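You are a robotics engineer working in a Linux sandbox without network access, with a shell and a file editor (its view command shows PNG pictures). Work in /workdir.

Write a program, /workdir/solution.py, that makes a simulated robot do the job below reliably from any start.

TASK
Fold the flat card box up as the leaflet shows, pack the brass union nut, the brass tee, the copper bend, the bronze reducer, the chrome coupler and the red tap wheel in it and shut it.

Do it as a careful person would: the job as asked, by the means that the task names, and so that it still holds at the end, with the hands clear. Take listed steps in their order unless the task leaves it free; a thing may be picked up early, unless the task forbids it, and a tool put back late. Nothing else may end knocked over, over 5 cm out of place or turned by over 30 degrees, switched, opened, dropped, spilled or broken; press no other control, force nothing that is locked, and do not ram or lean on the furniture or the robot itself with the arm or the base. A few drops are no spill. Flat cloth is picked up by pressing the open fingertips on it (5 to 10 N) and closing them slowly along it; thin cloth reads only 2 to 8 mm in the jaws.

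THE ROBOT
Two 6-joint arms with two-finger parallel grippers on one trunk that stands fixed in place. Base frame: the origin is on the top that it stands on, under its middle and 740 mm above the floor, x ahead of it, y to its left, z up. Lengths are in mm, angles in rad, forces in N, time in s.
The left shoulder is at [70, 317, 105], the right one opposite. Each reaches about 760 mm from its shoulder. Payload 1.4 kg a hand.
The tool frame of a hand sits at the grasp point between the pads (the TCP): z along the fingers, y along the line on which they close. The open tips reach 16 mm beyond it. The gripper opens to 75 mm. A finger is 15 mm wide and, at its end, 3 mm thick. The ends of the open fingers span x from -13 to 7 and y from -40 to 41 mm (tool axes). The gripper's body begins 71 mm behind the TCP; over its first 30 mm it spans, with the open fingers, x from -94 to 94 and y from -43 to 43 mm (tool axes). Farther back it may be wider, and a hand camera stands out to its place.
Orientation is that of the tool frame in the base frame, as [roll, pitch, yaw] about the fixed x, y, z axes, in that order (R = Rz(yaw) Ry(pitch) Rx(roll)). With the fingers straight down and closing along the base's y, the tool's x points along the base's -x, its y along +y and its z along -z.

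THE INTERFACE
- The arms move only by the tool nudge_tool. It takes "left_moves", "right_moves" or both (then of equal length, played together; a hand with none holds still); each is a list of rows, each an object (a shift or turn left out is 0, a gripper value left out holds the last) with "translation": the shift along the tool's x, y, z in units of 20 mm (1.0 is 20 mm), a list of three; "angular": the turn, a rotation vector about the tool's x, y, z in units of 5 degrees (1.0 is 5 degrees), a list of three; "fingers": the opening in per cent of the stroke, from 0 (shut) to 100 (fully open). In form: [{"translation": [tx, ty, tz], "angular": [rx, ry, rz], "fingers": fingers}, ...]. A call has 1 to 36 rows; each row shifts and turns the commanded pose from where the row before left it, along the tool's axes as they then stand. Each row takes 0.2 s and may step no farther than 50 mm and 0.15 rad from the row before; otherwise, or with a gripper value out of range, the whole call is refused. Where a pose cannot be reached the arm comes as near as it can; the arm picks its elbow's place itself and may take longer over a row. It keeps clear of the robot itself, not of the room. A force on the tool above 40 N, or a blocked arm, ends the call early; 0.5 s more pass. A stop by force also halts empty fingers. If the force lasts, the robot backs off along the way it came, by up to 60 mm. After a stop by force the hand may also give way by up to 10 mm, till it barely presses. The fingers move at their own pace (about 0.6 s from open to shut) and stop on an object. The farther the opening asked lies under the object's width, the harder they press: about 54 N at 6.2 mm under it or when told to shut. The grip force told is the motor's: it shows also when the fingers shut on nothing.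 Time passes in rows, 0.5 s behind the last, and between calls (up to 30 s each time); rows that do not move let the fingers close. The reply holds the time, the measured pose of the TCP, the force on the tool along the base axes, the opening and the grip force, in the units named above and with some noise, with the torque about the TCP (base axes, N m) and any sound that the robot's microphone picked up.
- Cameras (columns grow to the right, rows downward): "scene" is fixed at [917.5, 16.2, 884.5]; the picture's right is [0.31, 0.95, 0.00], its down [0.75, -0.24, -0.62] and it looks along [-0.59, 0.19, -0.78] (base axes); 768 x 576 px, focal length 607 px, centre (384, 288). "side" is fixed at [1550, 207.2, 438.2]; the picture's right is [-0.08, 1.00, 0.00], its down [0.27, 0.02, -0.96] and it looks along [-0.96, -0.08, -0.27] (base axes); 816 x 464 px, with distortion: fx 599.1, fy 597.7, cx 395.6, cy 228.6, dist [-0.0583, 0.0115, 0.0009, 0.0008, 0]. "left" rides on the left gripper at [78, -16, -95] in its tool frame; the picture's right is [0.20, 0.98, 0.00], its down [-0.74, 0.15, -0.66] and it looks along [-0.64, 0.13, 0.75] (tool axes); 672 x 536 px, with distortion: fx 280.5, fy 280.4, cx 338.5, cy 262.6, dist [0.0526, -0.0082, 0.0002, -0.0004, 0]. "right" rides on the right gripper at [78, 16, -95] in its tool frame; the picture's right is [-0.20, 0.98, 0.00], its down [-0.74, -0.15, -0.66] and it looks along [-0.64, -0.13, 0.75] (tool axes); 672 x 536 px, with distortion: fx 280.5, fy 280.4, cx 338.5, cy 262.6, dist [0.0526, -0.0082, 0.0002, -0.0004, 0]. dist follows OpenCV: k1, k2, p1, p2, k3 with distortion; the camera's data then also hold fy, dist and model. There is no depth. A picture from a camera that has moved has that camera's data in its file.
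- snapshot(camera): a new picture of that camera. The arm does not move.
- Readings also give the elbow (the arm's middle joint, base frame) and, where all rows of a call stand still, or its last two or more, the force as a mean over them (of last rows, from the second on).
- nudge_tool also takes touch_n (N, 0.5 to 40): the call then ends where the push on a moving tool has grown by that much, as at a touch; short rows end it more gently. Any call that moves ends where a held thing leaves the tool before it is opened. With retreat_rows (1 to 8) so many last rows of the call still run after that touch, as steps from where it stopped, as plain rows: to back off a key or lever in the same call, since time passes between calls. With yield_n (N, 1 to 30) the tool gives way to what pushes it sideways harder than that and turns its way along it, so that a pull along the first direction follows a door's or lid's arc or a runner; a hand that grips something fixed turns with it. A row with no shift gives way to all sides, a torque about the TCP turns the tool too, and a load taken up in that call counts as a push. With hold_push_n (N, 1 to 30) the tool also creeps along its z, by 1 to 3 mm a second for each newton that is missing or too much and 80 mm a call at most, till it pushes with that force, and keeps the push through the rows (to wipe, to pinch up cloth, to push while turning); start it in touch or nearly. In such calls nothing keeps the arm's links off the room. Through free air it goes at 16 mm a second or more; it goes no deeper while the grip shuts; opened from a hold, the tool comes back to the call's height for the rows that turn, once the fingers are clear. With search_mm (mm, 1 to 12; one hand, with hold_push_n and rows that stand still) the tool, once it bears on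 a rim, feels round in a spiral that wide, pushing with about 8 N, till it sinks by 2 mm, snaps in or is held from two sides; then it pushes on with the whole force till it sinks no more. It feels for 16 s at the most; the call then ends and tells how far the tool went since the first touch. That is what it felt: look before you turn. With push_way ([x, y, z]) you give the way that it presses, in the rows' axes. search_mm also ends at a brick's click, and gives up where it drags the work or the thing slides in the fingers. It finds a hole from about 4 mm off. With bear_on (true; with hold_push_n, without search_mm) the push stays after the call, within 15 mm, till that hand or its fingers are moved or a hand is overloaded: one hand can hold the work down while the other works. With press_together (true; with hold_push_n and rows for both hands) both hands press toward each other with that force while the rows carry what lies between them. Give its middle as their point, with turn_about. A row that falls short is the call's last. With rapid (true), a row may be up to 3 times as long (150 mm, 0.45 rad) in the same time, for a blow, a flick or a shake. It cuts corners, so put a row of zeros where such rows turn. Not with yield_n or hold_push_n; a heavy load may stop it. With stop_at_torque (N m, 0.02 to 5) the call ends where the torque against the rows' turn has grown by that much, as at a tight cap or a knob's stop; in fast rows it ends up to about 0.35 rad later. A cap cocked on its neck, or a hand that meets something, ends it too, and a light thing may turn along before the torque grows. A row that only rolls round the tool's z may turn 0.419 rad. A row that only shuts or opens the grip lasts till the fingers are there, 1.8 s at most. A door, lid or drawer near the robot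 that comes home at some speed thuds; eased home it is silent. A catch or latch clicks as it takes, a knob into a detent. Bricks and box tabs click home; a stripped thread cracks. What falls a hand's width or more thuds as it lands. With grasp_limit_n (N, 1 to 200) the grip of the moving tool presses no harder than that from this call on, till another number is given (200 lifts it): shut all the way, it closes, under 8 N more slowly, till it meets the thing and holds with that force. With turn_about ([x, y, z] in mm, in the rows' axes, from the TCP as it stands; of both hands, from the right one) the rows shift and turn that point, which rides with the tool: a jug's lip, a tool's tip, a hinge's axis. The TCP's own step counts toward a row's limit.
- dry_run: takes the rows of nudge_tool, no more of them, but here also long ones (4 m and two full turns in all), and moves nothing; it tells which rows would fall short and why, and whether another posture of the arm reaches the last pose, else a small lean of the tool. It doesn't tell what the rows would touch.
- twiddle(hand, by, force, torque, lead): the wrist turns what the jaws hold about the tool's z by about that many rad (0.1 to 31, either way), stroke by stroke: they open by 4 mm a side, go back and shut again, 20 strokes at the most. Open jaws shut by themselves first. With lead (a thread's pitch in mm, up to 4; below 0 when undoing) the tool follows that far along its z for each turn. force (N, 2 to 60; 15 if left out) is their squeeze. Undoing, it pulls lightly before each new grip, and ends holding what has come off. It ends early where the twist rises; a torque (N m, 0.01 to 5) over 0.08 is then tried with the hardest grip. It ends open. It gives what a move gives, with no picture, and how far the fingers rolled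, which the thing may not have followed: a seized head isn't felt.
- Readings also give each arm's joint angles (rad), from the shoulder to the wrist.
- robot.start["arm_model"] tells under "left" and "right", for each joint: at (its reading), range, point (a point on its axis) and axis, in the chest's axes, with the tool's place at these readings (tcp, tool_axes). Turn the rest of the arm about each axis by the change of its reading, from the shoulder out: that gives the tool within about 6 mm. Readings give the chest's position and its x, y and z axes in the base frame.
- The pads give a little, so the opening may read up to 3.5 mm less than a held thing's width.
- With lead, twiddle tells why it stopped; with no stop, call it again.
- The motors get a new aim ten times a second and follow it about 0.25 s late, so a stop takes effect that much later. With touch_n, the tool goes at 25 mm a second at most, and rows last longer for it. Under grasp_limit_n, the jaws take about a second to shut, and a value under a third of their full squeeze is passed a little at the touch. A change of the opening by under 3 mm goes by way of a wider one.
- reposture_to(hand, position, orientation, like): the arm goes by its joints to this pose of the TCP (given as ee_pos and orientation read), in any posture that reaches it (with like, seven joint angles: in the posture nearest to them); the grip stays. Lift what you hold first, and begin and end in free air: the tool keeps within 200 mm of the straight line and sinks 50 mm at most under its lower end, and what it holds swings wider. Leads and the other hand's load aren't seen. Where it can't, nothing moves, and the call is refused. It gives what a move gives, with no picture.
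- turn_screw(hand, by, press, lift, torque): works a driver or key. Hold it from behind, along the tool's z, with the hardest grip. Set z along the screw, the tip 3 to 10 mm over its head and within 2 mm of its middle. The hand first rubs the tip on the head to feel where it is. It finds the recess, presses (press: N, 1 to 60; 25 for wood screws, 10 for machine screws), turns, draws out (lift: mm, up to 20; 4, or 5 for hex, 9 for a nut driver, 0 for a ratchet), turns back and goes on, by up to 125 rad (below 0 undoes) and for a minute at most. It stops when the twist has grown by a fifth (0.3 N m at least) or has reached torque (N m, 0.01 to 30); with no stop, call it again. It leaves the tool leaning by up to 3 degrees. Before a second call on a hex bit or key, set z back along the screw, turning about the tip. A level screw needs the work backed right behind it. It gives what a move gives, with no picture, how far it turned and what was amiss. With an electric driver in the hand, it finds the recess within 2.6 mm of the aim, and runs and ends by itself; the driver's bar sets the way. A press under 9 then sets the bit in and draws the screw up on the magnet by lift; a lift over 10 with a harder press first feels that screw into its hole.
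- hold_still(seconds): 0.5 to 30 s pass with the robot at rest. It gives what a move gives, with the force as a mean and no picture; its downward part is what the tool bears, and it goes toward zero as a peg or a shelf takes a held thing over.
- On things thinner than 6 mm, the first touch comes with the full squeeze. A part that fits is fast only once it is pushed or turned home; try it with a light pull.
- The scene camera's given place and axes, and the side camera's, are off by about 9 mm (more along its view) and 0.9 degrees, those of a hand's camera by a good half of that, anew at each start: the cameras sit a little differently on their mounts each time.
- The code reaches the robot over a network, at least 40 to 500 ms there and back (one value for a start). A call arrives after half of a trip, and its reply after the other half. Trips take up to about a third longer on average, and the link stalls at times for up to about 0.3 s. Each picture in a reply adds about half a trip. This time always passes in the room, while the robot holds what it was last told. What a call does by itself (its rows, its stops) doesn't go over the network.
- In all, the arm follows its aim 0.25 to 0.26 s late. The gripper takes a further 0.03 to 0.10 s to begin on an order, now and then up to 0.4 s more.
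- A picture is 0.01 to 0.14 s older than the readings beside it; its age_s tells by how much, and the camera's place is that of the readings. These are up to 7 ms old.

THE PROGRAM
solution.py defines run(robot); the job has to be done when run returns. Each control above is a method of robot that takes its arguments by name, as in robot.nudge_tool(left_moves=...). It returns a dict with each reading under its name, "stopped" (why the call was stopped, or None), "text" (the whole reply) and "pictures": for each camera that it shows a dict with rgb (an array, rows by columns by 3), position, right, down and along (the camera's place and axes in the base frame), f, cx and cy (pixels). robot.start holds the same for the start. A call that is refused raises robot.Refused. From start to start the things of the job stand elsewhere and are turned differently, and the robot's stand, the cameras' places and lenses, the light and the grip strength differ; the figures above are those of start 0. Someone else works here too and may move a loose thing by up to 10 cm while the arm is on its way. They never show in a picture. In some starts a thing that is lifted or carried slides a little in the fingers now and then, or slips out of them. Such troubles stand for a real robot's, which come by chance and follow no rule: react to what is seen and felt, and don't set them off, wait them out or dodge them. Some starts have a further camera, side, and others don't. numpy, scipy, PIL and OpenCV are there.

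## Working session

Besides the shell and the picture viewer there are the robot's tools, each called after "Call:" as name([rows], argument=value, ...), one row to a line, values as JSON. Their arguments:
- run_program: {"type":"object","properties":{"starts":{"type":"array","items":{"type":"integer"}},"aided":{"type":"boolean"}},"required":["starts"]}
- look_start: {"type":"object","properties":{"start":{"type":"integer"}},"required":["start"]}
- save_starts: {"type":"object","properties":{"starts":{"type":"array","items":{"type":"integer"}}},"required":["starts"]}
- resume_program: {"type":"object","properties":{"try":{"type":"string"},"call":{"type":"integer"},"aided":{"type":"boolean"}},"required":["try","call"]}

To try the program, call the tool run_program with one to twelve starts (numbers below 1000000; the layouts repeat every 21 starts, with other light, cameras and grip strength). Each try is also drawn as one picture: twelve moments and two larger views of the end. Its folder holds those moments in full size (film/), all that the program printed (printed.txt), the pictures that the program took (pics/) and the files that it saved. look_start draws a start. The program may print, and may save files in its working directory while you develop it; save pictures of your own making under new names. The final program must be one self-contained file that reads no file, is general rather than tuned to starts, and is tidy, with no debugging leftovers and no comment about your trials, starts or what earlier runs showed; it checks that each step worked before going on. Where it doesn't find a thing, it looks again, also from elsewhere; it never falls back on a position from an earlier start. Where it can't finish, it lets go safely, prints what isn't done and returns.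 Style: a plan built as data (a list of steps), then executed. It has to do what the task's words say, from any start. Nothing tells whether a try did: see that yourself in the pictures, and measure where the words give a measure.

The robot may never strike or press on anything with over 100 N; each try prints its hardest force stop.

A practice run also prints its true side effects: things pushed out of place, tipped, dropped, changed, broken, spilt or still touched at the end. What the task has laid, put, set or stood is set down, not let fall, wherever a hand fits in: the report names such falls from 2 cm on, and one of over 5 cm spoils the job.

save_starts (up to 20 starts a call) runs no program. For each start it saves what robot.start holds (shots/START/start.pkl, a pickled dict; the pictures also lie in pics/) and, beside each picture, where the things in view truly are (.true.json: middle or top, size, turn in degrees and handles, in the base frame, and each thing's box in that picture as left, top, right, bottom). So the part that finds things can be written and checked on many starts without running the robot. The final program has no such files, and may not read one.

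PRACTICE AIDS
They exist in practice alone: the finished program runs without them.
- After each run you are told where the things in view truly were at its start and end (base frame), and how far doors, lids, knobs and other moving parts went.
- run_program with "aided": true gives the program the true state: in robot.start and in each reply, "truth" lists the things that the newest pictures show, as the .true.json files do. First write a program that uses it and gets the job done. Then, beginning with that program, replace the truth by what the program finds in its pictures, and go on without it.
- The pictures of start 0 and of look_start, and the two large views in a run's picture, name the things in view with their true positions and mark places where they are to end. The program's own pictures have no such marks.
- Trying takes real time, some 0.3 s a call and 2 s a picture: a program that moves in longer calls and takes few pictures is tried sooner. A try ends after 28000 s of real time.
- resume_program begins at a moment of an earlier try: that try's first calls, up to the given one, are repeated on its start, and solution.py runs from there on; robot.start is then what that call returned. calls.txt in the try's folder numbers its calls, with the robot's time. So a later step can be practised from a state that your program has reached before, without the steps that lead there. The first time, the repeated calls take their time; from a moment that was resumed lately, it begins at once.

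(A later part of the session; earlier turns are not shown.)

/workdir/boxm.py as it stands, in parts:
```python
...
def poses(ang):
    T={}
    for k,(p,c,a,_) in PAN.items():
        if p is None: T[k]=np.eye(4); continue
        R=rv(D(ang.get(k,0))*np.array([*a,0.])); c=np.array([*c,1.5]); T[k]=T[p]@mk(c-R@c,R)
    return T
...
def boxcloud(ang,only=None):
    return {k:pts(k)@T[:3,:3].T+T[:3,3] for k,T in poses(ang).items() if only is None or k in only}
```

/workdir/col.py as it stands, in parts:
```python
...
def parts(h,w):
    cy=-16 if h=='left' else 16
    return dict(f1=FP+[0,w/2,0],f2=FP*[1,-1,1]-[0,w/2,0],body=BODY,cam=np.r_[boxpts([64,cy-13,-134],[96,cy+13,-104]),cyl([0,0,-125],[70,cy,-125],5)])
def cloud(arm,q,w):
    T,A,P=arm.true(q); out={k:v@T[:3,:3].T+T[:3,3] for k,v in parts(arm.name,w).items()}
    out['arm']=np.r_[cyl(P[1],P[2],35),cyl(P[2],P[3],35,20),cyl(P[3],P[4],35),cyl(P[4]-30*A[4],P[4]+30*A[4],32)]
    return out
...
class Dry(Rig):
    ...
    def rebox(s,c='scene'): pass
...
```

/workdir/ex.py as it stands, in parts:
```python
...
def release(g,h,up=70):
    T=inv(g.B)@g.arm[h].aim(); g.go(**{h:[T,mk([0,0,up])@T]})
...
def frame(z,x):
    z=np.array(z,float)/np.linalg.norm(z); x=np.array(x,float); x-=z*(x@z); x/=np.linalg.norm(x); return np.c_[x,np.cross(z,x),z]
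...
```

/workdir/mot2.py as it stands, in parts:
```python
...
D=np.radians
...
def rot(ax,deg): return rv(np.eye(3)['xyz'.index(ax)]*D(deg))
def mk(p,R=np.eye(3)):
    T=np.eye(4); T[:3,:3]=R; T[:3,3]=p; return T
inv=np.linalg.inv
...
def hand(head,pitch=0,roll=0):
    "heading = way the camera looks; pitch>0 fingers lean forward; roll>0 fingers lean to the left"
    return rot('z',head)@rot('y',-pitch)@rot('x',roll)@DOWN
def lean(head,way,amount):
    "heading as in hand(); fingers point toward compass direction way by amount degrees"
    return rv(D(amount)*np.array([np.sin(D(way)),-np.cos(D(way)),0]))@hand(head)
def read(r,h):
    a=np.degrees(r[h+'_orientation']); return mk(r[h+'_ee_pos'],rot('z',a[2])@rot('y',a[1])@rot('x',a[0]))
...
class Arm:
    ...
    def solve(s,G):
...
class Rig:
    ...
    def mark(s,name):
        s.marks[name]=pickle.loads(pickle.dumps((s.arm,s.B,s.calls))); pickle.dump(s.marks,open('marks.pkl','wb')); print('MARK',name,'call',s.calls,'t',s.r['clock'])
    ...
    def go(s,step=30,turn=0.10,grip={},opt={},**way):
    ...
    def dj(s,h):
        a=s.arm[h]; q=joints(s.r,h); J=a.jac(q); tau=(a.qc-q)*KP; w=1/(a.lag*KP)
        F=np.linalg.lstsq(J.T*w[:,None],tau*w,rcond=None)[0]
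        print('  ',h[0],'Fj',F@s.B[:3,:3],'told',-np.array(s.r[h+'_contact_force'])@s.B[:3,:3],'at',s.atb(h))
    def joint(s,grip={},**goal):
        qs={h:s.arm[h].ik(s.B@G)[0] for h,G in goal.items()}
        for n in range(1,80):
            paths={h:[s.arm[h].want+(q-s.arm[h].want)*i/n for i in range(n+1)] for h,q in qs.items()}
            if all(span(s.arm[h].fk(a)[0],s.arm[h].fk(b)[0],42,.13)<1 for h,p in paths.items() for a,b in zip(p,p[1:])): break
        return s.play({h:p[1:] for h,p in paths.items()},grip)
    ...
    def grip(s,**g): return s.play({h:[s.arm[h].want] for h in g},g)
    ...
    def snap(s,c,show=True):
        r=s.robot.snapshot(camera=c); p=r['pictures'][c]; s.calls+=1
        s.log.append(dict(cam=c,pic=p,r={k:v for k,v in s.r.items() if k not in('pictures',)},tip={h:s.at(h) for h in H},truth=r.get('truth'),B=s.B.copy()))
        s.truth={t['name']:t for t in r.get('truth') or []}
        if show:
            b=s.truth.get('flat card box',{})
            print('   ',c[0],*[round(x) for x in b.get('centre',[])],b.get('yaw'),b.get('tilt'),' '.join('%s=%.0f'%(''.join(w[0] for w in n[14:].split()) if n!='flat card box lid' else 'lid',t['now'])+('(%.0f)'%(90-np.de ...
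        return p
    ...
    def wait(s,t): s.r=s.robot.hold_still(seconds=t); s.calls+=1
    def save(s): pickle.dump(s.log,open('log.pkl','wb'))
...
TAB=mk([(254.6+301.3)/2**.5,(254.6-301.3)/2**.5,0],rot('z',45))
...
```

View /workdir/v/a.png

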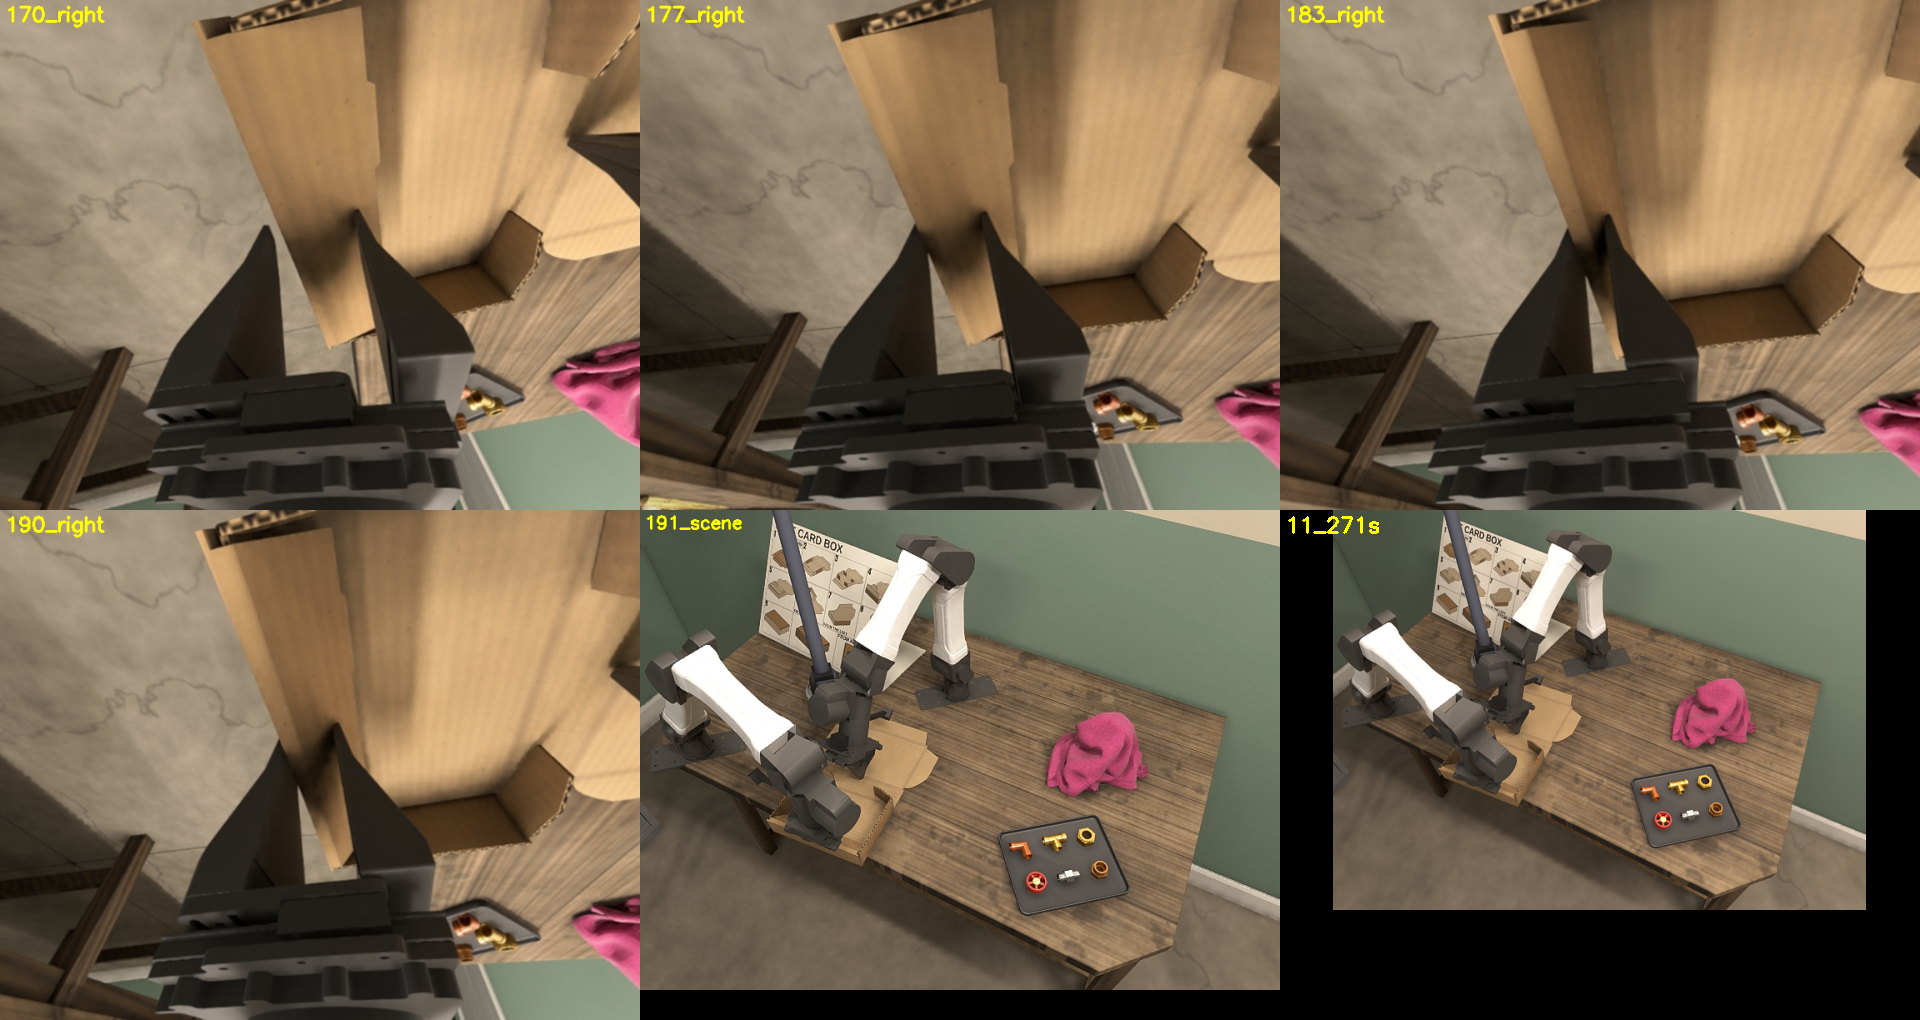

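```bash
cd /workdir && cat > solution.py <<'E'
import sys; sys.path.insert(0,'/workdir')
from ex import *
def run(robot):
    g=Rig(robot,('030_start0','lk')); X=-10
    def show(): g.dj('right'); print(g.r['right_gripper_width']); g.snap('right')
    g.go(right=(mk([X,-59,5],hand(0)),[0,0,-6]),step=3); g.wait(.5); show()
    g.go(right=(mk([X,-59,5],hand(0)),[0,0,-14]),step=3); g.wait(.5); show()
    g.mark('dp')
    g.go(right=(mk([X,-62,5],hand(0)),[0,0,-3]),grip=dict(right=15),step=3); g.wait(.5); show()
    g.go(right=(mk([X,-65,5],hand(0)),[0,0,-3]),grip=dict(right=9),step=3); g.wait(.5); show()
    g.go(right=(mk([X,-65.5,5],hand(0)),[0,0,-3]),grip=dict(right=5),step=3); g.wait(.5); show()
    g.mark('cl')
    g.go(right=mk([X,-63,7],hand(0)),grip=dict(right=24)); g.wait(1); show()
    g.mark('lk')
    g.snap('scene'); g.save()
E
```

```text
(no output)
```

Call:
resume_program(try="030_start0", call=149, aided=true)

```text
start 0: the program ran to its end; ended at 290 s after 20 calls; force stops 0; side effects: carton back is still touched; picture: runs/031_start0/film.png
truly, at the start (base frame, mm): flat card box middle [255.0, 144.0, 2.0], turned 40.0 degrees; brass union nut middle [527.0, 415.0, 12.0], turned -96.0 degrees; flat card box inside top [254.0, 145.0, 3.0], turned 40.0 degrees; brass tee middle [520.0, 353.0, 14.0], turned -96.0 degrees; copper bend middle [514.0, 283.0, 13.0], turned -96.0 degrees; bronze reducer middle [597.0, 408.0, 14.0], turned -96.0 degrees; chrome coupler middle [591.0, 346.0, 14.0], turned -96.0 degrees; red tap wheel middle [585.0, 284.0, 13.0], turned -96.0 degrees; pink t-shirt middle [361.0, 523.0, 35.0], its own corners (two of the hem, then the upper outer ends) [[415.0, 462.0, 2.0], [349.0, 503.0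, 1.0], [419.0, 604.0, 1.0], [353.0, 428.0, 3.0]], the middle of its top edge [334.0, 625.0, 2.0], 17% lying open; flat card box right lid wing middle [223.0, 353.0, 2.0], turned to 0.0 degrees (shut 90.0, open 0.0); flat card box lid flap middle [89.0, 344.0, 2.0], turned to 0.0 degrees (shut 90.0, open 0.0); flat card box lid middle [141.0, 281.0, 2.0], turned to -0.0 degrees (shut 90.0, open 0.0); flat card box right back ear middle [289.0, 290.0, 2.0], turned to 0.0 degrees (shut 90.0, open 0.0); flat card box inner wall middle [346.0, 34.0, 2.0], turned to 0.0 degrees (shut 90.0, open 0.0); flat card box back wall middle [197.0, 214.0, 2.0], turned to -0.0 degrees (shut 90.0, open 0.0); flat card box left front ear middle [224.0, -5.0, 2.0], turned to -0.0 degrees (shut 90.0, open 0.0)
truly, at the end (base frame, mm): flat card box middle [333.0, -42.0, 2.0], turned 50.0 degrees; brass union nut middle [527.0, 415.0, 12.0], turned -96.0 degrees; flat card box inside top [332.0, -41.0, 3.0], turned 50.0 degrees; brass tee middle [520.0, 353.0, 14.0], turned -96.0 degrees; copper bend middle [514.0, 283.0, 13.0], turned -96.0 degrees; bronze reducer middle [597.0, 408.0, 14.0], turned -96.0 degrees; chrome coupler middle [591.0, 346.0, 14.0], turned -96.0 degrees; red tap wheel middle [585.0, 284.0, 13.0], turned -96.0 degrees; flat card box front wall middle [386.0, -87.0, 24.0], turned to 89.6 degrees (shut 90.0, open 0.0); flat card box inner wall middle [381.0, -83.0, 26.0], turned to 103.7 degrees (shut 90.0, open 0.0); flat card box back wall middle [263.0, 17.0, 2.0], turned to -0.1 degrees (shut 90.0, open 0.0); flat card box wall top middle [384.0, -85.0, 47.0], turned to 75.1 degrees (shut 90.0, open 0.0); flat card box left front ear middle [339.0, -137.0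, 25.0], turned to 89.6 degrees (shut 90.0, open 0.0); flat card box lid middle [197.0, 73.0, 2.0], turned to 0.6 degrees (shut 90.0, open 0.0); flat card box right front ear middle [428.0, -33.0, 25.0], turned to 89.6 degrees (shut 90.0, open 0.0); flat card box right back ear middle [324.0, 60.0, 25.0], turned to 73.0 degrees (shut 90.0, open 0.0)
truly, parts that move: flat card box right lid wing turns from 90 (shut) to 0 (open) degrees: 0 at the start, 0 to 0 on the way, 0 at the end; flat card box lid flap turns from 90 (shut) to 0 (open) degrees: 0 at the start, 0 to 0 on the way, 0 at the end; flat card box lid turns from 90 (shut) to 0 (open) degrees: -0 at the start, -0 to 0.7 on the way, 0.6 at the end; flat card box right back ear turns from 90 (shut) to 0 (open) degrees: 0 at the start, 0 to 73.1 on the way, 73 at the end; flat card box inner wall turns from 90 (shut) to 0 (open) degrees: 0 at the start, 0 to 109.6 on the way, 103.7 at the end; flat card box back wall turns from 90 (shut) to 0 (open) degrees: -0 at the start, -0.8 to -0 on the way, -0.1 at the end; flat card box left front ear turns from 90 (shut) to 0 (open) degrees: -0 at the start, -0 to 101.5 on the way, 89.6 at the end; flat card box wall top turns from 90 (shut) to 0 (open) degrees: 52.4 at the start, 52.4 to 96.4 on the way, 75.1 at the end
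   r Fj [ 0.  -1.2 -7. ] told [-0.3  0.9 -5.8] at [-10.2 -56.7   8. ]
24.3
    r 333 -42 2 50.0 0 iw=63 fw=89 wt=96 lfe=90(90) rfe=90(90) rbe=73
   r Fj [ -0.2  -1.  -11.9] told [  1.1   0.9 -10.6] at [-10.1 -55.6   1.9]
25.1
    r 333 -42 1 50.0 0 iw=63 fw=89 wt=96 lfe=90(90) rfe=90(90) rbe=73
MARK dp call 155 t 276.3
   r Fj [ 0.1 -1.3 -1.3] told [ 2.4  0.2 -1. ] at [-10.9 -62.1   2.5]
16.0
    r 333 -42 2 50.0 0 fw=89 iw=97 wt=74 lfe=90(88) rfe=90(88) rbe=73
!! ['stopped in row 2 (right hand): the held thing left the tool; the commanded pose is now the measured one']
   r Fj [-0.3 -0.9 -2.6] told [ 2.6  0.1 -2.3] at [-11.  -65.4   3. ]
10.3
    r 333 -42 2 50.0 0 fw=90 iw=109 wt=70 lfe=90(88) rfe=90(88) rbe=73
   r Fj [-0.2 -0.7 -2.4] told [ 3.1 -1.5 -1.6] at [-11.3 -66.2   2.7]
8.7
    r 333 -42 2 50.0 0 fw=90 iw=110 wt=71 lfe=90(88) rfe=90(88) rbe=73
MARK cl call 165 t 286.5
   r Fj [0.4 0.1 4. ] told [-0.1  0.2  0.8] at [-10.4 -63.4   4.9]
23.6
    r 333 -42 2 50.0 0 fw=90 iw=104 wt=75 lfe=90(88) rfe=90(88) rbe=73
MARK lk call 168 t 289.7
    s 333 -42 2 50.0 0 fw=90 iw=104 wt=75 lfe=90(88) rfe=90(88) rbe=73
```

```bash
cd /workdir && cat > solution.py <<'E'
import sys; sys.path.insert(0,'/workdir')
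from ex import *
def run(robot):
    g=Rig(robot,('031_start0','lk')); X=-10
    def show(): g.dj('right'); print(g.r['right_gripper_width']); g.snap('right')
    g.go(right=mk([X,-63,62],hand(0)),step=15); show()
    g.go(right=mk([X,-64.5,60],hand(0)),grip=dict(right=0)); g.wait(.5)
    for F in (4,10,20):
        g.go(right=(mk([X,-64.5,48],hand(0)),[0,0,-F]),step=4); g.wait(.5); print(g.r['text']) if F==20 else 0; show()
    g.go(right=mk([X,-64.5,75],hand(0)),step=15); show()
    g.mark('pr')
    g.snap('scene'); g.save()
E
```

```text
(no output)
```

Call:
resume_program(try="031_start0", call=168, aided=true)

```text
start 0: the program ran to its end; ended at 307 s after 16 calls; force stops 0; side effects: carton back is still touched; picture: runs/032_start0/film.png
truly, at the start (base frame, mm): flat card box middle [255.0, 144.0, 2.0], turned 40.0 degrees; brass union nut middle [527.0, 415.0, 12.0], turned -96.0 degrees; flat card box inside top [254.0, 145.0, 3.0], turned 40.0 degrees; brass tee middle [520.0, 353.0, 14.0], turned -96.0 degrees; copper bend middle [514.0, 283.0, 13.0], turned -96.0 degrees; bronze reducer middle [597.0, 408.0, 14.0], turned -96.0 degrees; chrome coupler middle [591.0, 346.0, 14.0], turned -96.0 degrees; red tap wheel middle [585.0, 284.0, 13.0], turned -96.0 degrees; pink t-shirt middle [361.0, 523.0, 35.0], its own corners (two of the hem, then the upper outer ends) [[415.0, 462.0, 2.0], [349.0, 503.0, 1.0], [419.0, 604.0, 1.0], [353.0, 428.0, 3.0]], the middle of its top edge [334.0, 625.0, 2.0], 17% lying open; flat card box right lid wing middle [223.0, 353.0, 2.0], turned to 0.0 degrees (shut 90.0, open 0.0); flat card box lid flap middle [89.0, 344.0, 2.0], turned to 0.0 degrees (shut 90.0, open 0.0);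 flat card box lid middle [141.0, 281.0, 2.0], turned to -0.0 degrees (shut 90.0, open 0.0); flat card box right back ear middle [289.0, 290.0, 2.0], turned to 0.0 degrees (shut 90.0, open 0.0); flat card box inner wall middle [346.0, 34.0, 2.0], turned to 0.0 degrees (shut 90.0, open 0.0); flat card box back wall middle [197.0, 214.0, 2.0], turned to -0.0 degrees (shut 90.0, open 0.0); flat card box left front ear middle [224.0, -5.0, 2.0], turned to -0.0 degrees (shut 90.0, open 0.0)
truly, at the end (base frame, mm): flat card box middle [333.0, -43.0, 2.0], turned 50.0 degrees; brass union nut middle [527.0, 415.0, 12.0], turned -96.0 degrees; flat card box inside top [332.0, -41.0, 3.0], turned 50.0 degrees; brass tee middle [520.0, 353.0, 14.0], turned -96.0 degrees; copper bend middle [514.0, 283.0, 13.0], turned -96.0 degrees; bronze reducer middle [597.0, 408.0, 14.0], turned -96.0 degrees; chrome coupler middle [591.0, 346.0, 14.0], turned -96.0 degrees; red tap wheel middle [585.0, 284.0, 13.0], turned -96.0 degrees; flat card box back wall middle [263.0, 17.0, 2.0], turned to -0.4 degrees (shut 90.0, open 0.0); flat card box wall top middle [384.0, -85.0, 47.0], turned to 87.0 degrees (shut 90.0, open 0.0); flat card box inner wall middle [381.0, -83.0, 25.0], turned to 92.1 degrees (shut 90.0, open 0.0); flat card box front wall middle [386.0, -87.0, 24.0], turned to 89.3 degrees (shut 90.0, open 0.0); flat card box lid middle [197.0, 73.0, 2.0], turned to 0.6 degrees (shut 90.0, open 0.0); flat card box right back ear middle [324.0, 60.0, 25.0], turned to 73.0 degrees (shut 90.0, open 0.0); flat card box left back ear middle [233.0, -52.0, 25.0], turned to 78.9 degrees (shut 90.0, open 0.0); flat card box left front ear middle [339.0, -137.0, 25.0], turned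 to 89.6 degrees (shut 90.0, open 0.0)
truly, parts that move: flat card box right lid wing turns from 90 (shut) to 0 (open) degrees: 0 at the start, 0 to 0 on the way, 0 at the end; flat card box lid flap turns from 90 (shut) to 0 (open) degrees: 0 at the start, 0 to 0 on the way, 0 at the end; flat card box lid turns from 90 (shut) to 0 (open) degrees: -0 at the start, -0 to 2.7 on the way, 0.6 at the end; flat card box right back ear turns from 90 (shut) to 0 (open) degrees: 0 at the start, 0 to 73 on the way, 73 at the end; flat card box inner wall turns from 90 (shut) to 0 (open) degrees: 0 at the start, 0 to 109.6 on the way, 92.1 at the end; flat card box back wall turns from 90 (shut) to 0 (open) degrees: -0 at the start, -3.9 to -0 on the way, -0.4 at the end; flat card box left front ear turns from 90 (shut) to 0 (open) degrees: -0 at the start, -0 to 89.6 on the way, 89.6 at the end; flat card box wall top turns from 90 (shut) to 0 (open) degrees: 90.5 at the start, 69.5 to 96 on the way, 87 at the end
   r Fj [0.5 0.1 3.8] told [2.4 0.1 1.4] at [-10.6 -62.4  62.1]
23.6
    r 333 -42 2 50.0 0 wt=76 iw=103 fw=90 lfe=90(88) rbe=73 lbe=79
!! ['heard: click, click']
   r Fj [-0.4 -0.4 -7.2] told [-1.1  0.9 -7.3] at [ -9.9 -65.1  48.1]
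0.0
    r 333 -42 2 50.0 0 wt=81 iw=98 fw=89 lfe=90(89) rbe=73 lbe=79
   r Fj [ -0.5  -0.4 -12.5] told [  0.4  -0.7 -12. ] at [ -9.2 -64.9  47.4]
0.0
    r 333 -42 2 50.0 0 wt=81 bw=-1 iw=98 fw=89 lfe=90(89) rbe=73 lbe=79
clock: 303.4
left_ee_pos: [248.0, 39.5, 13.8]
left_orientation: [3.095, 0.457, 2.319]
left_contact_force: [0.4, -0.3, 11.3]
left_mean force: [0.14, -0.36, 11.03]
left_ft_torque: [-0.03, -0.03, 0.0]
left_gripper_width: 0.0
left_grasp_force: 41.5
left_joint angles: [0.986, 0.058, 0.0, 2.246, 0.393, 1.691, 0.15]
left_elbow: [79.1, 270.9, 368.9]
right_ee_pos: [376.1, -90.9, 59.8]
right_orientation: [3.121, 0.016, -2.246]
right_contact_force: [1.0, -0.3, 18.9]
right_mean force: [-0.05, 0.37, 19.97]
right_ft_torque: [-0.12, 0.07, 0.05]
right_gripper_width: 0.0
right_grasp_force: 41.7
right_joint angles: [0.607, 0.595, 0.0, 1.307, 1.23, 1.546, -0.288]
right_elbow: [198.0, -204.0, 324.0]
chest position: [-0.2, 0.1, 105.1]
chest axes: [[1.0, 0.0, 0.0003], [0.0, 1.0, 0.0], [-0.0003, 0.0, 1.0]]
   r Fj [ -0.5  -0.3 -21.3] told [ -0.4   1.  -18.9] at [ -9.4 -64.8  44.9]
0.0
    r 333 -43 2 50.0 1 wt=87 bw=-4 iw=92 fw=90 lid=3 lfe=90(88) rbe=73 lbe=79
   r Fj [ 0.3 -0.2  3.7] told [ 1.7 -0.4  2.3] at [-10.9 -64.9  71.3]
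0.0
    r 333 -43 2 50.0 0 wt=87 iw=92 fw=89 rbe=73 lbe=79 lfe=90(89)
MARK pr call 183 t 306.3
    s 333 -43 2 50.0 0 wt=87 iw=92 fw=89 rbe=73 lbe=79 lfe=90(89)
```

```bash
cd /workdir
cat > s1.py <<'E'
from col import *; from ex import frame
import itertools
g=Dry(); L=g.arm['left']; R=g.arm['right']
print(np.degrees(L.rng).T)
def margin(a,G):
    q=a.solve(G); T=a.fk(q)[0]@TIP
    if np.linalg.norm(T[:3,3]-G[:3,3])>8: return -99,q
    return np.degrees(np.minimum(q-a.rng[:,0],a.rng[:,1]-q).min()),q
def grasp(tip,way,flip):
    z=np.array([np.cos(D(way)),np.sin(D(way)),0]); return mk([*tip,1.5],frame(z,flip*np.array([z[1],-z[0],0])))
for u,v,yaw in [(-49,80,0),(-49,80,-20),(0,80,20),(30,80,0),(-60,80,20)]:
    B=TAB@mk([u,v,0],rot('z',yaw)); print('BOX',u,v,yaw,'R',margin(R,B@mk([-30,-66,10],hand(0)))[0])
    for k,s in (('rw',1),('lw',-1)):
        for tau,flip in ((20,1),(30,1),(45,1),(45,-1)):
            G=grasp((s*110,202),-90-s*tau,s*flip); out=[]
            for bw in (50,65,80):
                out.append(min([margin(L,B@poses({'bw':bw,k:a})[k]@G)[0] for a in range(0,161,20)]+[margin(L,B@poses({'bw':bw})[k]@G@mk([0,0,-45]))[0]]))
            print('  ',k,tau,flip,np.round(out))
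    res=[]
    for x,tau,flip in itertools.product((-50,0,50),range(-75,76,15),(1,-1)):
        G=grasp((x,250),-90+tau,flip)
        for end in (25,35,50):
            m=min([margin(L,B@poses({'bw':np.interp(a,[0,110],[50,end]),'lf':a})['lf']@G)[0] for a in range(0,111,22)]+[margin(L,B@poses({'bw':50})['lf']@G@mk([0,0,-45]))[0]])
            res.append((round(m),x,tau,flip,end))
    print('   flap',sorted(res)[::-1][:6])
E
python3 s1.py
```

```text
[[-148.  -88.    2.  -88.    2. -118.]
 [ 173.  118.  175.   88.  178.  118.]]
BOX -49 80 0 R 27.786156562001143
   rw 20 1 [ 21.  11. -10.]
   rw 30 1 [ 13.   1. -24.]
   rw 45 1 [ -1. -15. -99.]
   rw 45 -1 [-61. -59. -61.]
   lw 20 1 [ 13.   4. -18.]
   lw 30 1 [  1.  -7. -99.]
   lw 45 1 [-17. -27. -99.]
   lw 45 -1 [-56. -59. -60.]
   flap [(1, -50, -60, 1, 25), (-2, -50, -45, 1, 25), (-5, -50, -30, 1, 25), (-6, 0, -45, 1, 25), (-8, 0, -30, 1, 25), (-8, 0, -60, 1, 25)]
BOX -49 80 -20 R 30.185391059804502
   rw 20 1 [  8.  -1. -26.]
   rw 30 1 [ -5. -13. -99.]
   rw 45 1 [-25. -41. -99.]
   rw 45 -1 [-51. -62. -99.]
   lw 20 1 [22. 12. -8.]
   lw 30 1 [ 16.   2. -21.]
   lw 45 1 [  4. -13. -48.]
   lw 45 -1 [-61. -59. -58.]
   flap [(6, 50, 60, -1, 25), (3, 50, 45, -1, 25), (-1, 50, 75, -1, 25), (-2, 50, 75, -1, 35), (-2, 50, 45, 1, 25), (-2, 50, 30, -1, 25)]
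BOX 0 80 20 R 16.934128077959674
   rw 20 1 [21. 12. -7.]
   rw 30 1 [ 16.   2. -18.]
   rw 45 1 [  5. -12. -38.]
   rw 45 -1 [-61. -60. -61.]
   lw 20 1 [ -0.  -9. -99.]
   lw 30 1 [-15. -25. -99.]
   lw 45 1 [-41. -99. -99.]
   lw 45 -1 [-46. -62. -99.]
   flap [(16, -50, -60, 1, 25), (16, -50, -60, -1, 25), (11, -50, -45, 1, 25), (11, -50, -75, 1, 35), (11, -50, -75, 1, 25), (9, -50, -45, -1, 25)]
BOX 30 80 0 R 14.93190431224407
   rw 20 1 [ 14.   6. -15.]
   rw 30 1 [  3.  -4. -38.]
   rw 45 1 [-13. -23. -99.]
   rw 45 -1 [-58. -61. -62.]
   lw 20 1 [ 19.  11. -11.]
   lw 30 1 [ 11.   0. -26.]
   lw 45 1 [ -4. -16. -99.]
   lw 45 -1 [-62. -62. -59.]
   flap [(-2, 50, 60, -1, 25), (-4, 50, 45, -1, 25), (-6, 50, 30, -1, 25), (-8, 0, 45, -1, 25), (-9, 50, 15, -1, 25), (-9, 0, 30, -1, 25)]
BOX -60 80 20 R 26.59851580148145
   rw 20 1 [21. 10. -7.]
   rw 30 1 [ 11.   0. -18.]
   rw 45 1 [ -2. -14. -36.]
   rw 45 -1 [-47. -59. -62.]
   lw 20 1 [-13. -28. -99.]
   lw 30 1 [-38. -99. -99.]
   lw 45 1 [-99 -99 -99]
   lw 45 -1 [-50. -99. -99.]
   flap [(27, -50, -45, -1, 25), (19, 0, -60, -1, 25), (19, -50, -60, -1, 25), (15, -50, -60, -1, 35), (13, 0, -45, -1, 25), (12, 0, -60, 1, 25)]
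```

```bash
cd /workdir && cat > s2.py <<'E'
exec(open('s1.py').read().split('for u,v,yaw')[0])
for u,v,yaw in [(-49,80,0),(-49,80,10),(-49,80,20),(-20,80,10),(0,80,20),(-20,75,25)]:
    B=TAB@mk([u,v,0],rot('z',yaw)); print('BOX',u,v,yaw,'R',margin(R,B@mk([-30,-66,10],hand(0)))[0])
    for a_,k,s in ((L,'rw',1),(L,'lw',-1),(R,'lw',-1)):
        for tau,flip in ((20,1),(30,1),(45,-1)):
            if flip<0 and a_ is L: continue
            G=grasp((s*110,202),-90-s*tau,s*flip); out=[]
            for bw in (25,35,50):
                out.append(min([margin(a_,B@poses({'bw':bw,k:a})[k]@G)[0] for a in range(0,161,20)]+[margin(a_,B@poses({'bw':bw})[k]@G@mk([0,0,-45]))[0]]))
            print('  ',a_.name[0],k,tau,flip,np.round(out),end='')
        print()
    for a_ in (L,R):
        res=[]
        for x,tau,flip in itertools.product((-50,0,50),range(-75,76,15),(1,-1)):
            G=grasp((x,250),-90+tau,flip)
            for end in (35,50):
                m=min([margin(a_,B@poses({'bw':np.interp(a,[0,110],[50,end]),'lf':a})['lf']@G)[0] for a in range(0,111,22)]+[margin(a_,B@poses({'bw':50})['lf']@G@mk([0,0,-45]))[0]])
                res.append((round(m),x,tau,flip,end))
        print('   flap',a_.name[0],sorted(res)[::-1][:6])
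E
python3 s2.py | tail -n +3
```

```text
BOX -49 80 0 R 27.786156562001143
   l rw 20 1 [ 9. 20. 21.]   l rw 30 1 [13. 14. 13.]
   l lw 20 1 [ 2. 15. 13.]   l lw 30 1 [0. 3. 1.]
   r lw 20 1 [-99 -99 -99]   r lw 30 1 [-99 -99 -99]   r lw 45 -1 [-99 -99 -99]
   flap l [(-10, -50, -60, 1, 35), (-11, -50, -75, 1, 35), (-14, -50, -45, 1, 35), (-15, 0, -60, 1, 35), (-17, 0, -45, 1, 35), (-17, -50, -30, 1, 35)]
   flap r [(28, 50, 75, 1, 50), (28, 50, 75, 1, 35), (27, 50, 60, 1, 50), (27, 50, 60, 1, 35), (23, 0, 60, 1, 50), (23, 0, 60, 1, 35)]
BOX -49 80 10 R 26.490696040957147
   l rw 20 1 [ 8. 16. 22.]   l rw 30 1 [16. 16. 17.]
   l lw 20 1 [2. 5. 3.]   l lw 30 1 [-12.  -9. -11.]
   r lw 20 1 [-99. -51. -59.]   r lw 30 1 [-99. -99. -51.]   r lw 45 -1 [-99. -99. -48.]
   flap l [(4, -50, -75, 1, 35), (-1, -50, -60, 1, 35), (-6, -50, -45, 1, 35), (-7, 0, -60, 1, 35), (-7, -50, -60, -1, 35), (-8, 0, -75, 1, 35)]
   flap r [(31, 50, 60, 1, 50), (31, 50, 60, 1, 35), (31, 50, 45, 1, 50), (31, 50, 45, 1, 35), (26, 50, 75, 1, 35), (25, 0, 45, 1, 50)]
BOX -49 80 20 R 25.188375903520928
   l rw 20 1 [-3. -2. 21.]   l rw 30 1 [ 3.  7. 13.]
   l lw 20 1 [-13.  -9. -10.]   l lw 30 1 [-30. -27. -30.]
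   r lw 20 1 [-49. -60. -49.]   r lw 30 1 [-60. -53. -56.]   r lw 45 -1 [-40. -37. -36.]
   flap l [(15, -50, -60, -1, 35), (10, 0, -75, 1, 35), (7, -50, -75, -1, 35), (5, -50, -45, -1, 35), (4, 0, -60, 1, 35), (3, -50, -75, -1, 50)]
   flap r [(36, 50, 45, 1, 35), (34, 50, 45, 1, 50), (33, 0, 45, 1, 35), (32, 0, 45, 1, 50), (30, 50, 60, 1, 35), (29, 50, 60, 1, 50)]
BOX -20 80 10 R 22.45096566342759
   l rw 20 1 [15. 20. 21.]   l rw 30 1 [15. 15. 15.]
   l lw 20 1 [3. 9. 7.]   l lw 30 1 [-7. -4. -5.]
   r lw 20 1 [-99 -99 -99]   r lw 30 1 [-99 -99 -99]   r lw 45 -1 [-99 -99 -99]
   flap l [(-2, -50, -75, 1, 35), (-5, -50, -60, 1, 35), (-10, -50, -45, 1, 35), (-11, 0, -60, 1, 35), (-13, 0, -75, 1, 35), (-14, 0, -45, 1, 35)]
   flap r [(34, 50, 60, 1, 50), (34, 50, 60, 1, 35), (34, 50, 45, 1, 50), (34, 50, 45, 1, 35), (32, 50, 75, 1, 35), (30, 50, 75, 1, 50)]
BOX 0 80 20 R 16.934128077959674
   l rw 20 1 [ 6. 13. 21.]   l rw 30 1 [13. 13. 16.]
   l lw 20 1 [-3.  1. -0.]   l lw 30 1 [-17. -14. -15.]
   r lw 20 1 [-99. -52. -62.]   r lw 30 1 [-99 -99 -99]   r lw 45 -1 [-99. -56. -51.]
   flap l [(11, -50, -75, 1, 35), (3, -50, -60, 1, 35), (-1, -50, -60, -1, 35), (-3, -50, -45, 1, 35), (-4, 0, -75, 1, 35), (-5, 0, -60, 1, 35)]
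   flap r [(40, 50, 60, 1, 50), (40, 50, 60, 1, 35), (39, 50, 45, 1, 35), (37, 0, 45, 1, 35), (33, 50, 45, 1, 50), (33, -50, 45, 1, 35)]
BOX -20 75 25 R 19.901466430496043
   l rw 20 1 [-4. -3. 21.]   l rw 30 1 [ 1.  6. 12.]
   l lw 20 1 [-14. -10. -11.]   l lw 30 1 [-32. -28. -33.]
   r lw 20 1 [-62. -49. -58.]   r lw 30 1 [-48. -58. -47.]   r lw 45 -1 [-36. -35. -36.]
   flap l [(15, -50, -60, -1, 35), (11, 0, -75, 1, 35), (8, -50, -75, -1, 35), (6, -50, -45, -1, 35), (5, 0, -60, 1, 35), (3, -50, -75, -1, 50)]
   flap r [(40, 50, 45, 1, 35), (38, 0, 45, 1, 35), (35, 50, 60, 1, 50), (34, 50, 60, 1, 35), (30, -50, 45, 1, 35), (28, 50, 45, 1, 50)]
```

```bash
cd /workdir && cat >> ex.py <<'E'

from boxm import poses
def grasp(tip,way,flip):
    z=np.array([np.cos(D(way)),np.sin(D(way)),0]); return mk([*tip,1.5],frame(z,flip*np.array([z[1],-z[0],0])))
def about(p,R): return mk(np.array(p)-R@p,R)
HOLD=mk([-20,-65.8,12],hand(0))
def take(g,u=-45,v=80,yaw=-3):
    release(g,'left',30); g.joint(left=mk([150,170,120],lean(-60,-110,35)),grip=dict(left=70))
    g.go(right=mk([0,0,55])@HOLD,grip=dict(right=36)); g.go(right=HOLD,step=15); g.grip(right=4); g.dj('right')
    B=TAB@mk([u,v,0],rot('z',yaw)); g.go(right=(inv(g.B)@B@HOLD,[0,0,-1]),step=12); g.B=B; g.dj('right'); g.rebox('right')
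def lift(g,tilt=15):
    G=grasp((110,202),-110,1); R=(poses({'bw':55})['rw']@G)[:3,:3]; up=(poses({'bw':55})['rw'])[:3,2]; w=70
    T=about([0,-70.7,0],rot('x',tilt))
    g.go(right=T@HOLD,step=10,turn=.06); g.dj('right')
    def P(T,a,back=0,F=0):
        edge=(T@[112,229,0,1])[:3]; d=R[:,2] if a<55 else -T[:3,1]
        return mk(edge+d*27-R[:,2]*back-up*back*.0+up*w/2,R),T[:3,2]*F
    p=P(T,15)[0]; 
    g.joint(left=mk([0,30,20])@p@mk([0,0,-30]),grip=dict(left=w)); g.snap('left')
    g.go(left=mk([0,8,-6])@p,step=15); g.snap('left')
    g.go(right=[about([0,-70.7,0],rot('x',tilt/2))@HOLD,(HOLD,[0,0,-6])],left=[P(about([0,-70.7,0],rot('x',tilt/2))@poses({'bw':14})['rw'],20,F=2),P(poses({'bw':28})['rw'],28,F=2.3)],step=8,turn=.06); g.dj('left'); g.snap('left')
    g.go(left=[P(poses({'bw':a})['rw'],a,F=2.3) for a in (40,55,70,82,94)],step=15); g.wait(1.5); g.dj('left'); g.dj('right'); g.snap('left'); g.snap('scene')
    g.go(left=[P(poses({'bw':a})['rw'],a,F=F) for a,F in ((80,1),(65,0))],step=15)
    g.go(left=poses({'bw':50})['rw']@G,step=15); g.snap('left'); g.mark('up')
def wing(g,s,bw=48,top=152):
    k='rw' if s>0 else 'lw'; G=grasp((s*111,204),-90-s*24,s)
    P=lambda a:poses({'bw':bw,k:a})[k]@G
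    if s<0:
        g.joint(left=P(0)@mk([-20,0,-90]),grip=dict(left=40)); g.snap('left')
    g.go(left=P(0),step=15); g.grip(left=0); g.dj('left'); g.snap('left')
    g.go(left=[P(a) for a in range(15,91,15)],turn=.12); g.dj('left'); g.snap('left')
    g.go(left=[P(a) for a in (105,120,135,top)],turn=.12); g.wait(2.5); g.dj('left'); g.snap('left'); g.snap('right')
    g.go(left=[P(a) for a in (135,120,105,88)],turn=.14); g.grip(left=24)
    g.go(left=P(88)@mk([0,0,-70])); g.snap('left'); g.mark(k)
def flap(g,bw=48,top=108):
    G=grasp((20,252),-40,1); P=lambda a:poses({'bw':bw,'lf':a})['lf']@G
    g.joint(left=mk([200,100,130],lean(-60,-90,20)))
    g.go(right=HOLD,grip=dict(right=30)); g.go(right=mk([0,0,70])@HOLD)
    g.go(right=mk([-160,60,170],lean(0,0,35)))
    g.joint(right=P(0)@mk([0,0,-65]),grip=dict(right=44)); g.snap('right')
    g.go(right=P(0),step=15); g.grip(right=0); g.dj('right'); g.snap('right')
    g.go(right=[P(a) for a in np.linspace(0,top,8)[1:]],turn=.1); g.wait(2); g.dj('right'); g.snap('right'); g.snap('left')
    g.go(right=[P(a) for a in (90,75,60)],turn=.14); g.grip(right=30)
    g.go(right=P(60)@mk([0,0,-65])); g.snap('right'); g.mark('lf')
E
cat > t.py <<'E'
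from col import *; from ex import *
g=Dry(TAB@mk([-49,37.5,0],rot('z',5))); g.tell=lambda:0
g.joint(left=mk([3,105,3],lean(-100,-90,30)),right=mk([-10,-64.5,75],hand(0)),grip=dict(left=0))
A=dict(ls=89,rs=89,lfe=90,rfe=90,lbe=79,rbe=73,fw=90,wt=90,iw=90)
take(g); print('lift'); lift(g)
for s in (1,-1):
    g.avoid=boxcloud({**A,'bw':48},['lid','lf','rs','ls','rbe','lbe']); wing(g,s)
g.avoid=boxcloud({**A,'bw':48,'rw':88,'lw':88},['lid','rw','lw','rs','ls','rbe','lbe']); flap(g)
E
python3 t.py
```

```text
   rows 17 hands (67, 'body', 'f1', 16) table {'left': (1, 'f2', 16), 'right': (75, 'f1', 16)} pole 170 box (1000000000.0,)
   rows 2 hands (62, 'body', 'f1', 1) table {'left': (1, 'f2', 0)} pole 170 box (1000000000.0,)
   rows 7 hands (66, 'f2', 'f1', 0) table {'left': (39, 'f2', 0)} pole 195 box (1000000000.0,)
   rows 1 hands (177, 'f2', 'body', 0) table {'right': (67, 'f1', 0)} pole 247 box (1000000000.0,)
   rows 4 hands (177, 'f2', 'body', 0) table {'right': (14, 'f1', 3)} pole 246 box (1000000000.0,)
   rows 1 hands (178, 'f2', 'body', 0) table {'right': (27, 'f1', 0)} pole 246 box (1000000000.0,)
   rows 5 hands (147, 'f2', 'body', 4) table {'right': (12, 'f2', 3)} pole 234 box (1000000000.0,)
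lift
   rows 5 hands (153, 'f2', 'body', 0) table {'right': (11, 'f2', 4)} pole 238 box (1000000000.0,)
   rows 8 hands (185, 'f2', 'body', 0) table {'left': (89, 'f1', 3)} pole 256 box (1000000000.0,)
   rows 5 hands (199, 'f2', 'body', 4) table {'left': (47, 'f1', 4)} pole 257 box (1000000000.0,)
   rows 8 hands (159, 'f2', 'body', 7) table {'right': (12, 'f2', 0), 'left': (49, 'f1', 0)} pole 234 box (1000000000.0,)
   rows 16 hands (41, 'f2', 'arm', 15) table {'left': (61, 'f1', 0)} pole 263 box (1000000000.0,)
   rows 6 hands (51, 'f2', 'arm', 0) table {'left': (101, 'arm', 0)} pole 264 box (1000000000.0,)
   rows 5 hands (110, 'f2', 'body', 0) table {'left': (78, 'f1', 4)} pole 263 box (1000000000.0,)
MARK up 18.0
   rows 1 hands (156, 'f2', 'body', 0) table {'left': (75, 'f1', 0)} pole 269 box (38, 'lid', 'f1', 'l', 0)
   rows 1 hands (181, 'f2', 'body', 0) table {'left': (95, 'body', 0)} pole 269 box (15, 'lid', 'f1', 'l', 0)
   rows 18 hands (107, 'body', 'arm', 15) table {'left': (100, 'arm', 17)} pole 247 box (15, 'lid', 'f1', 'l', 0)
   rows 12 hands (108, 'body', 'arm', 3) table {'left': (91, 'arm', 11)} pole 155 box (0, 'lf', 'body', 'l', 11)
   rows 10 hands (109, 'body', 'arm', 9) table {'left': (92, 'arm', 0)} pole 162 box (1, 'lf', 'body', 'l', 0)
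   rows 1 hands (109, 'body', 'arm', 0) table {'left': (101, 'arm', 0)} pole 248 box (16, 'lid', 'f2', 'l', 0)
   rows 3 hands (117, 'body', 'arm', 0) table {'left': (99, 'arm', 2)} pole 249 box (25, 'lid', 'f2', 'l', 0)
MARK rw 27.200000000000003
   rows 16 hands (101, 'body', 'arm', 3) table {'left': (100, 'arm', 0)} pole 1 box (5, 'lf', 'f2', 'l', 9)
   rows 7 hands (178, 'f1', 'cam', 6) table {'left': (85, 'f2', 6)} pole 1 box (25, 'lid', 'f1', 'l', 6)
   rows 1 hands (184, 'body', 'arm', 0) table {'left': (95, 'body', 0)} pole 1 box (15, 'lid', 'f1', 'l', 0)
   rows 18 hands (113, 'arm', 'arm', 17) table {'left': (100, 'f2', 0)} pole 1 box (15, 'lid', 'f1', 'l', 0)
   rows 12 hands (114, 'arm', 'arm', 0) table {'left': (90, 'arm', 11)} pole 93 box (0, 'lf', 'body', 'l', 11)
   rows 10 hands (113, 'arm', 'arm', 9) table {'left': (91, 'arm', 0)} pole 85 box (1, 'lf', 'body', 'l', 0)
   rows 1 hands (113, 'arm', 'arm', 0) table {'left': (102, 'arm', 0)} pole 85 box (16, 'lid', 'f1', 'l', 0)
   rows 3 hands (121, 'body', 'arm', 0) table {'left': (101, 'arm', 0)} pole 81 box (25, 'lid', 'f1', 'l', 0)
MARK lw 40.800000000000004
   rows 9 hands (53, 'body', 'arm', 3) table {'left': (100, 'arm', 8)} pole 105 box (37, 'lw', 'f2', 'l', 0)
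   rows 3 hands (134, 'body', 'arm', 0) table {'right': (12, 'f2', 0)} pole 234 box (44, 'rs', 'f1', 'r', 0)
   rows 3 hands (130, 'body', 'arm', 0) table {'right': (35, 'f1', 0)} pole 234 box (64, 'rs', 'f1', 'r', 0)
   rows 7 hands (155, 'body', 'body', 0) table {'right': (86, 'arm', 6)} pole 89 box (71, 'ls', 'f1', 'r', 0)
   rows 7 hands (38, 'arm', 'body', 6) table {'right': (79, 'arm', 6)} pole 7 box (48, 'lw', 'f1', 'r', 3)
   rows 5 hands (25, 'arm', 'body', 3) table {'right': (80, 'arm', 0)} pole 4 box (23, 'lid', 'f1', 'r', 4)
   rows 1 hands (25, 'arm', 'body', 0) table {'right': (81, 'arm', 0)} pole 16 box (7, 'lid', 'f2', 'r', 0)
   rows 21 hands (29, 'arm', 'body', 0) table {'right': (83, 'arm', 0)} pole 21 box (6, 'lid', 'f2', 'r', 18)
   rows 7 hands (111, 'cam', 'f1', 6) table {'right': (99, 'arm', 3)} pole 77 box (6, 'lid', 'f2', 'r', 0)
   rows 1 hands (108, 'cam', 'f1', 0) table {'right': (100, 'arm', 0)} pole 77 box (14, 'lid', 'f2', 'r', 0)
   rows 3 hands (123, 'cam', 'f1', 0) table {'right': (96, 'arm', 2)} pole 32 box (26, 'lid', 'f2', 'r', 0)
MARK lf 54.2
```

```bash
cd /workdir && cat > s3.py <<'E'
exec(open('s1.py').read().split('for u,v,yaw')[0].replace('print(','('))
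from ex import about
def pole(a,G,w=3):
    q=a.solve(G); c=cloud(a,q,w); return min(np.hypot(v[:,0],v[:,1]).min() for v in c.values())
# hand vs lid clearance at the end of the wing fold
for tip in ((110,204),(114,208),(118,208),(112,214)):
  for tau in (24,30,36):
    out=[]
    for a in (145,150,155):
        G=poses({'rw':a})['rw']@grasp(tip,-90-tau,1); c={k:v@G[:3,:3].T+G[:3,3] for k,v in parts('left',3).items()}
        b=np.vstack(list(boxcloud({},['lid','lf']).values())); t=KD(b); o=1e9
        for k,v in c.items():
            d,i=t.query(v); ins=np.hypot(*(v-b[i])[:,:2].T)<3; o=min(o,(v[ins,2]-3).min() if ins.any() else 1e9,d[~ins].min()-1.5)
        out.append(round(o))
    print(tip,tau,out,end=' | ')
  print()
for u,v,yaw in [(0,80,0),(0,80,-10),(25,80,0),(25,80,8),(25,78,-8),(50,78,0)]:
    B=TAB@mk([u,v,0],rot('z',yaw)); print('BOX',u,v,yaw,'R %.0f'%margin(R,B@mk([-45,-66,12],hand(0)))[0],end=' ')
    for k,s in (('rw',1),('lw',-1)):
        G=grasp((s*112,210),-90-s*30,s); out=[]
        for bw in (35,48):
            W=[B@poses({'bw':bw,k:a})[k]@G for a in range(0,161,20)]+[B@poses({'bw':bw})[k]@G@mk([0,0,-35])]
            out.append((round(min(margin(L,x)[0] for x in W)),round(min(pole(L,x) for x in W))))
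        print(k,out,end=' ')
    res=[]
    for x,tau in itertools.product((0,40),(30,45,60)):
        G=grasp((x,252),-90+tau,1); W=[B@poses({'bw':48,'lf':a})['lf']@G for a in range(0,111,22)]+[B@poses({'bw':48})['lf']@G@mk([0,0,-50])]
        res.append((x,tau,round(min(margin(R,x)[0] for x in W)),round(min(pole(R,x) for x in W))))
    print('\n   flap',res)
E
python3 s3.py
```

```text
Traceback (most recent call last):
  File "/workdir/s3.py", line 13, in <module>
    d,i=t.query(v); ins=np.hypot(*(v-b[i])[:,:2].T)<3; o=min(o,(v[ins,2]-3).min() if ins.any() else 1e9,d[~ins].min()-1.5)
                                                                                                        ~~~~~~~~~~~^^
ValueError: zero-size array to reduction operation minimum which has no identity
```

```bash
cd /workdir && sed -i 's/d\[~ins\].min()-1.5)/d[~ins].min(initial=1e9)-1.5)/' s3.py && python3 s3.py
```

```text
(110, 204) 24 [-13, -19, -24] | (110, 204) 30 [-9, -15, -21] | (110, 204) 36 [-5, -11, -18] | 
(114, 208) 24 [-11, -17, -22] | (114, 208) 30 [-7, -13, -19] | (114, 208) 36 [-3, -9, -16] | 
(118, 208) 24 [-9, -15, -20] | (118, 208) 30 [-5, -11, -17] | (118, 208) 36 [0, -7, -14] | 
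(112, 214) 24 [-6, -12, -18] | (112, 214) 30 [-8, -14, -20] | (112, 214) 36 [-4, -10, -17] | 
BOX 0 80 0 R 23 rw [(9, 143), (8, 152)] lw [(9, 1), (8, 1)] 
   flap [(0, 30, -99, 17), (0, 45, 7, 1), (0, 60, 25, 4), (40, 30, -99, 34), (40, 45, 5, 18), (40, 60, 27, 7)]
BOX 0 80 -10 R 25 rw [(0, 209), (-1, 192)] lw [(15, 23), (14, 3)] 
   flap [(0, 30, -99, 38), (0, 45, -99, 19), (0, 60, 22, 3), (40, 30, -99, 54), (40, 45, -99, 37), (40, 60, 23, 24)]
BOX 25 80 0 R 19 rw [(6, 178), (5, 177)] lw [(12, 2), (11, 1)] 
   flap [(0, 30, -99, 28), (0, 45, 7, 11), (0, 60, 26, 4), (40, 30, -99, 43), (40, 45, 1, 29), (40, 60, 29, 20)]
BOX 25 80 8 R 17 rw [(13, 128), (11, 147)] lw [(6, 0), (5, 1)] 
   flap [(0, 30, -99, 14), (0, 45, 28, 4), (0, 60, 30, 3), (40, 30, -99, 28), (40, 45, 29, 17), (40, 60, 33, 12)]
BOX 25 78 -8 R 20 rw [(-2, 224), (-3, 209)] lw [(17, 31), (16, 3)] 
   flap [(0, 30, -99, 44), (0, 45, -99, 26), (0, 60, 23, 13), (40, 30, -99, 58), (40, 45, -99, 44), (40, 60, 25, 33)]
BOX 50 78 0 R 13 rw [(3, 208), (2, 202)] lw [(16, 5), (14, 0)] 
   flap [(0, 30, -99, 38), (0, 45, 3, 24), (0, 60, 28, 15), (40, 30, -99, 52), (40, 45, -99, 40), (40, 60, 31, 33)]
```

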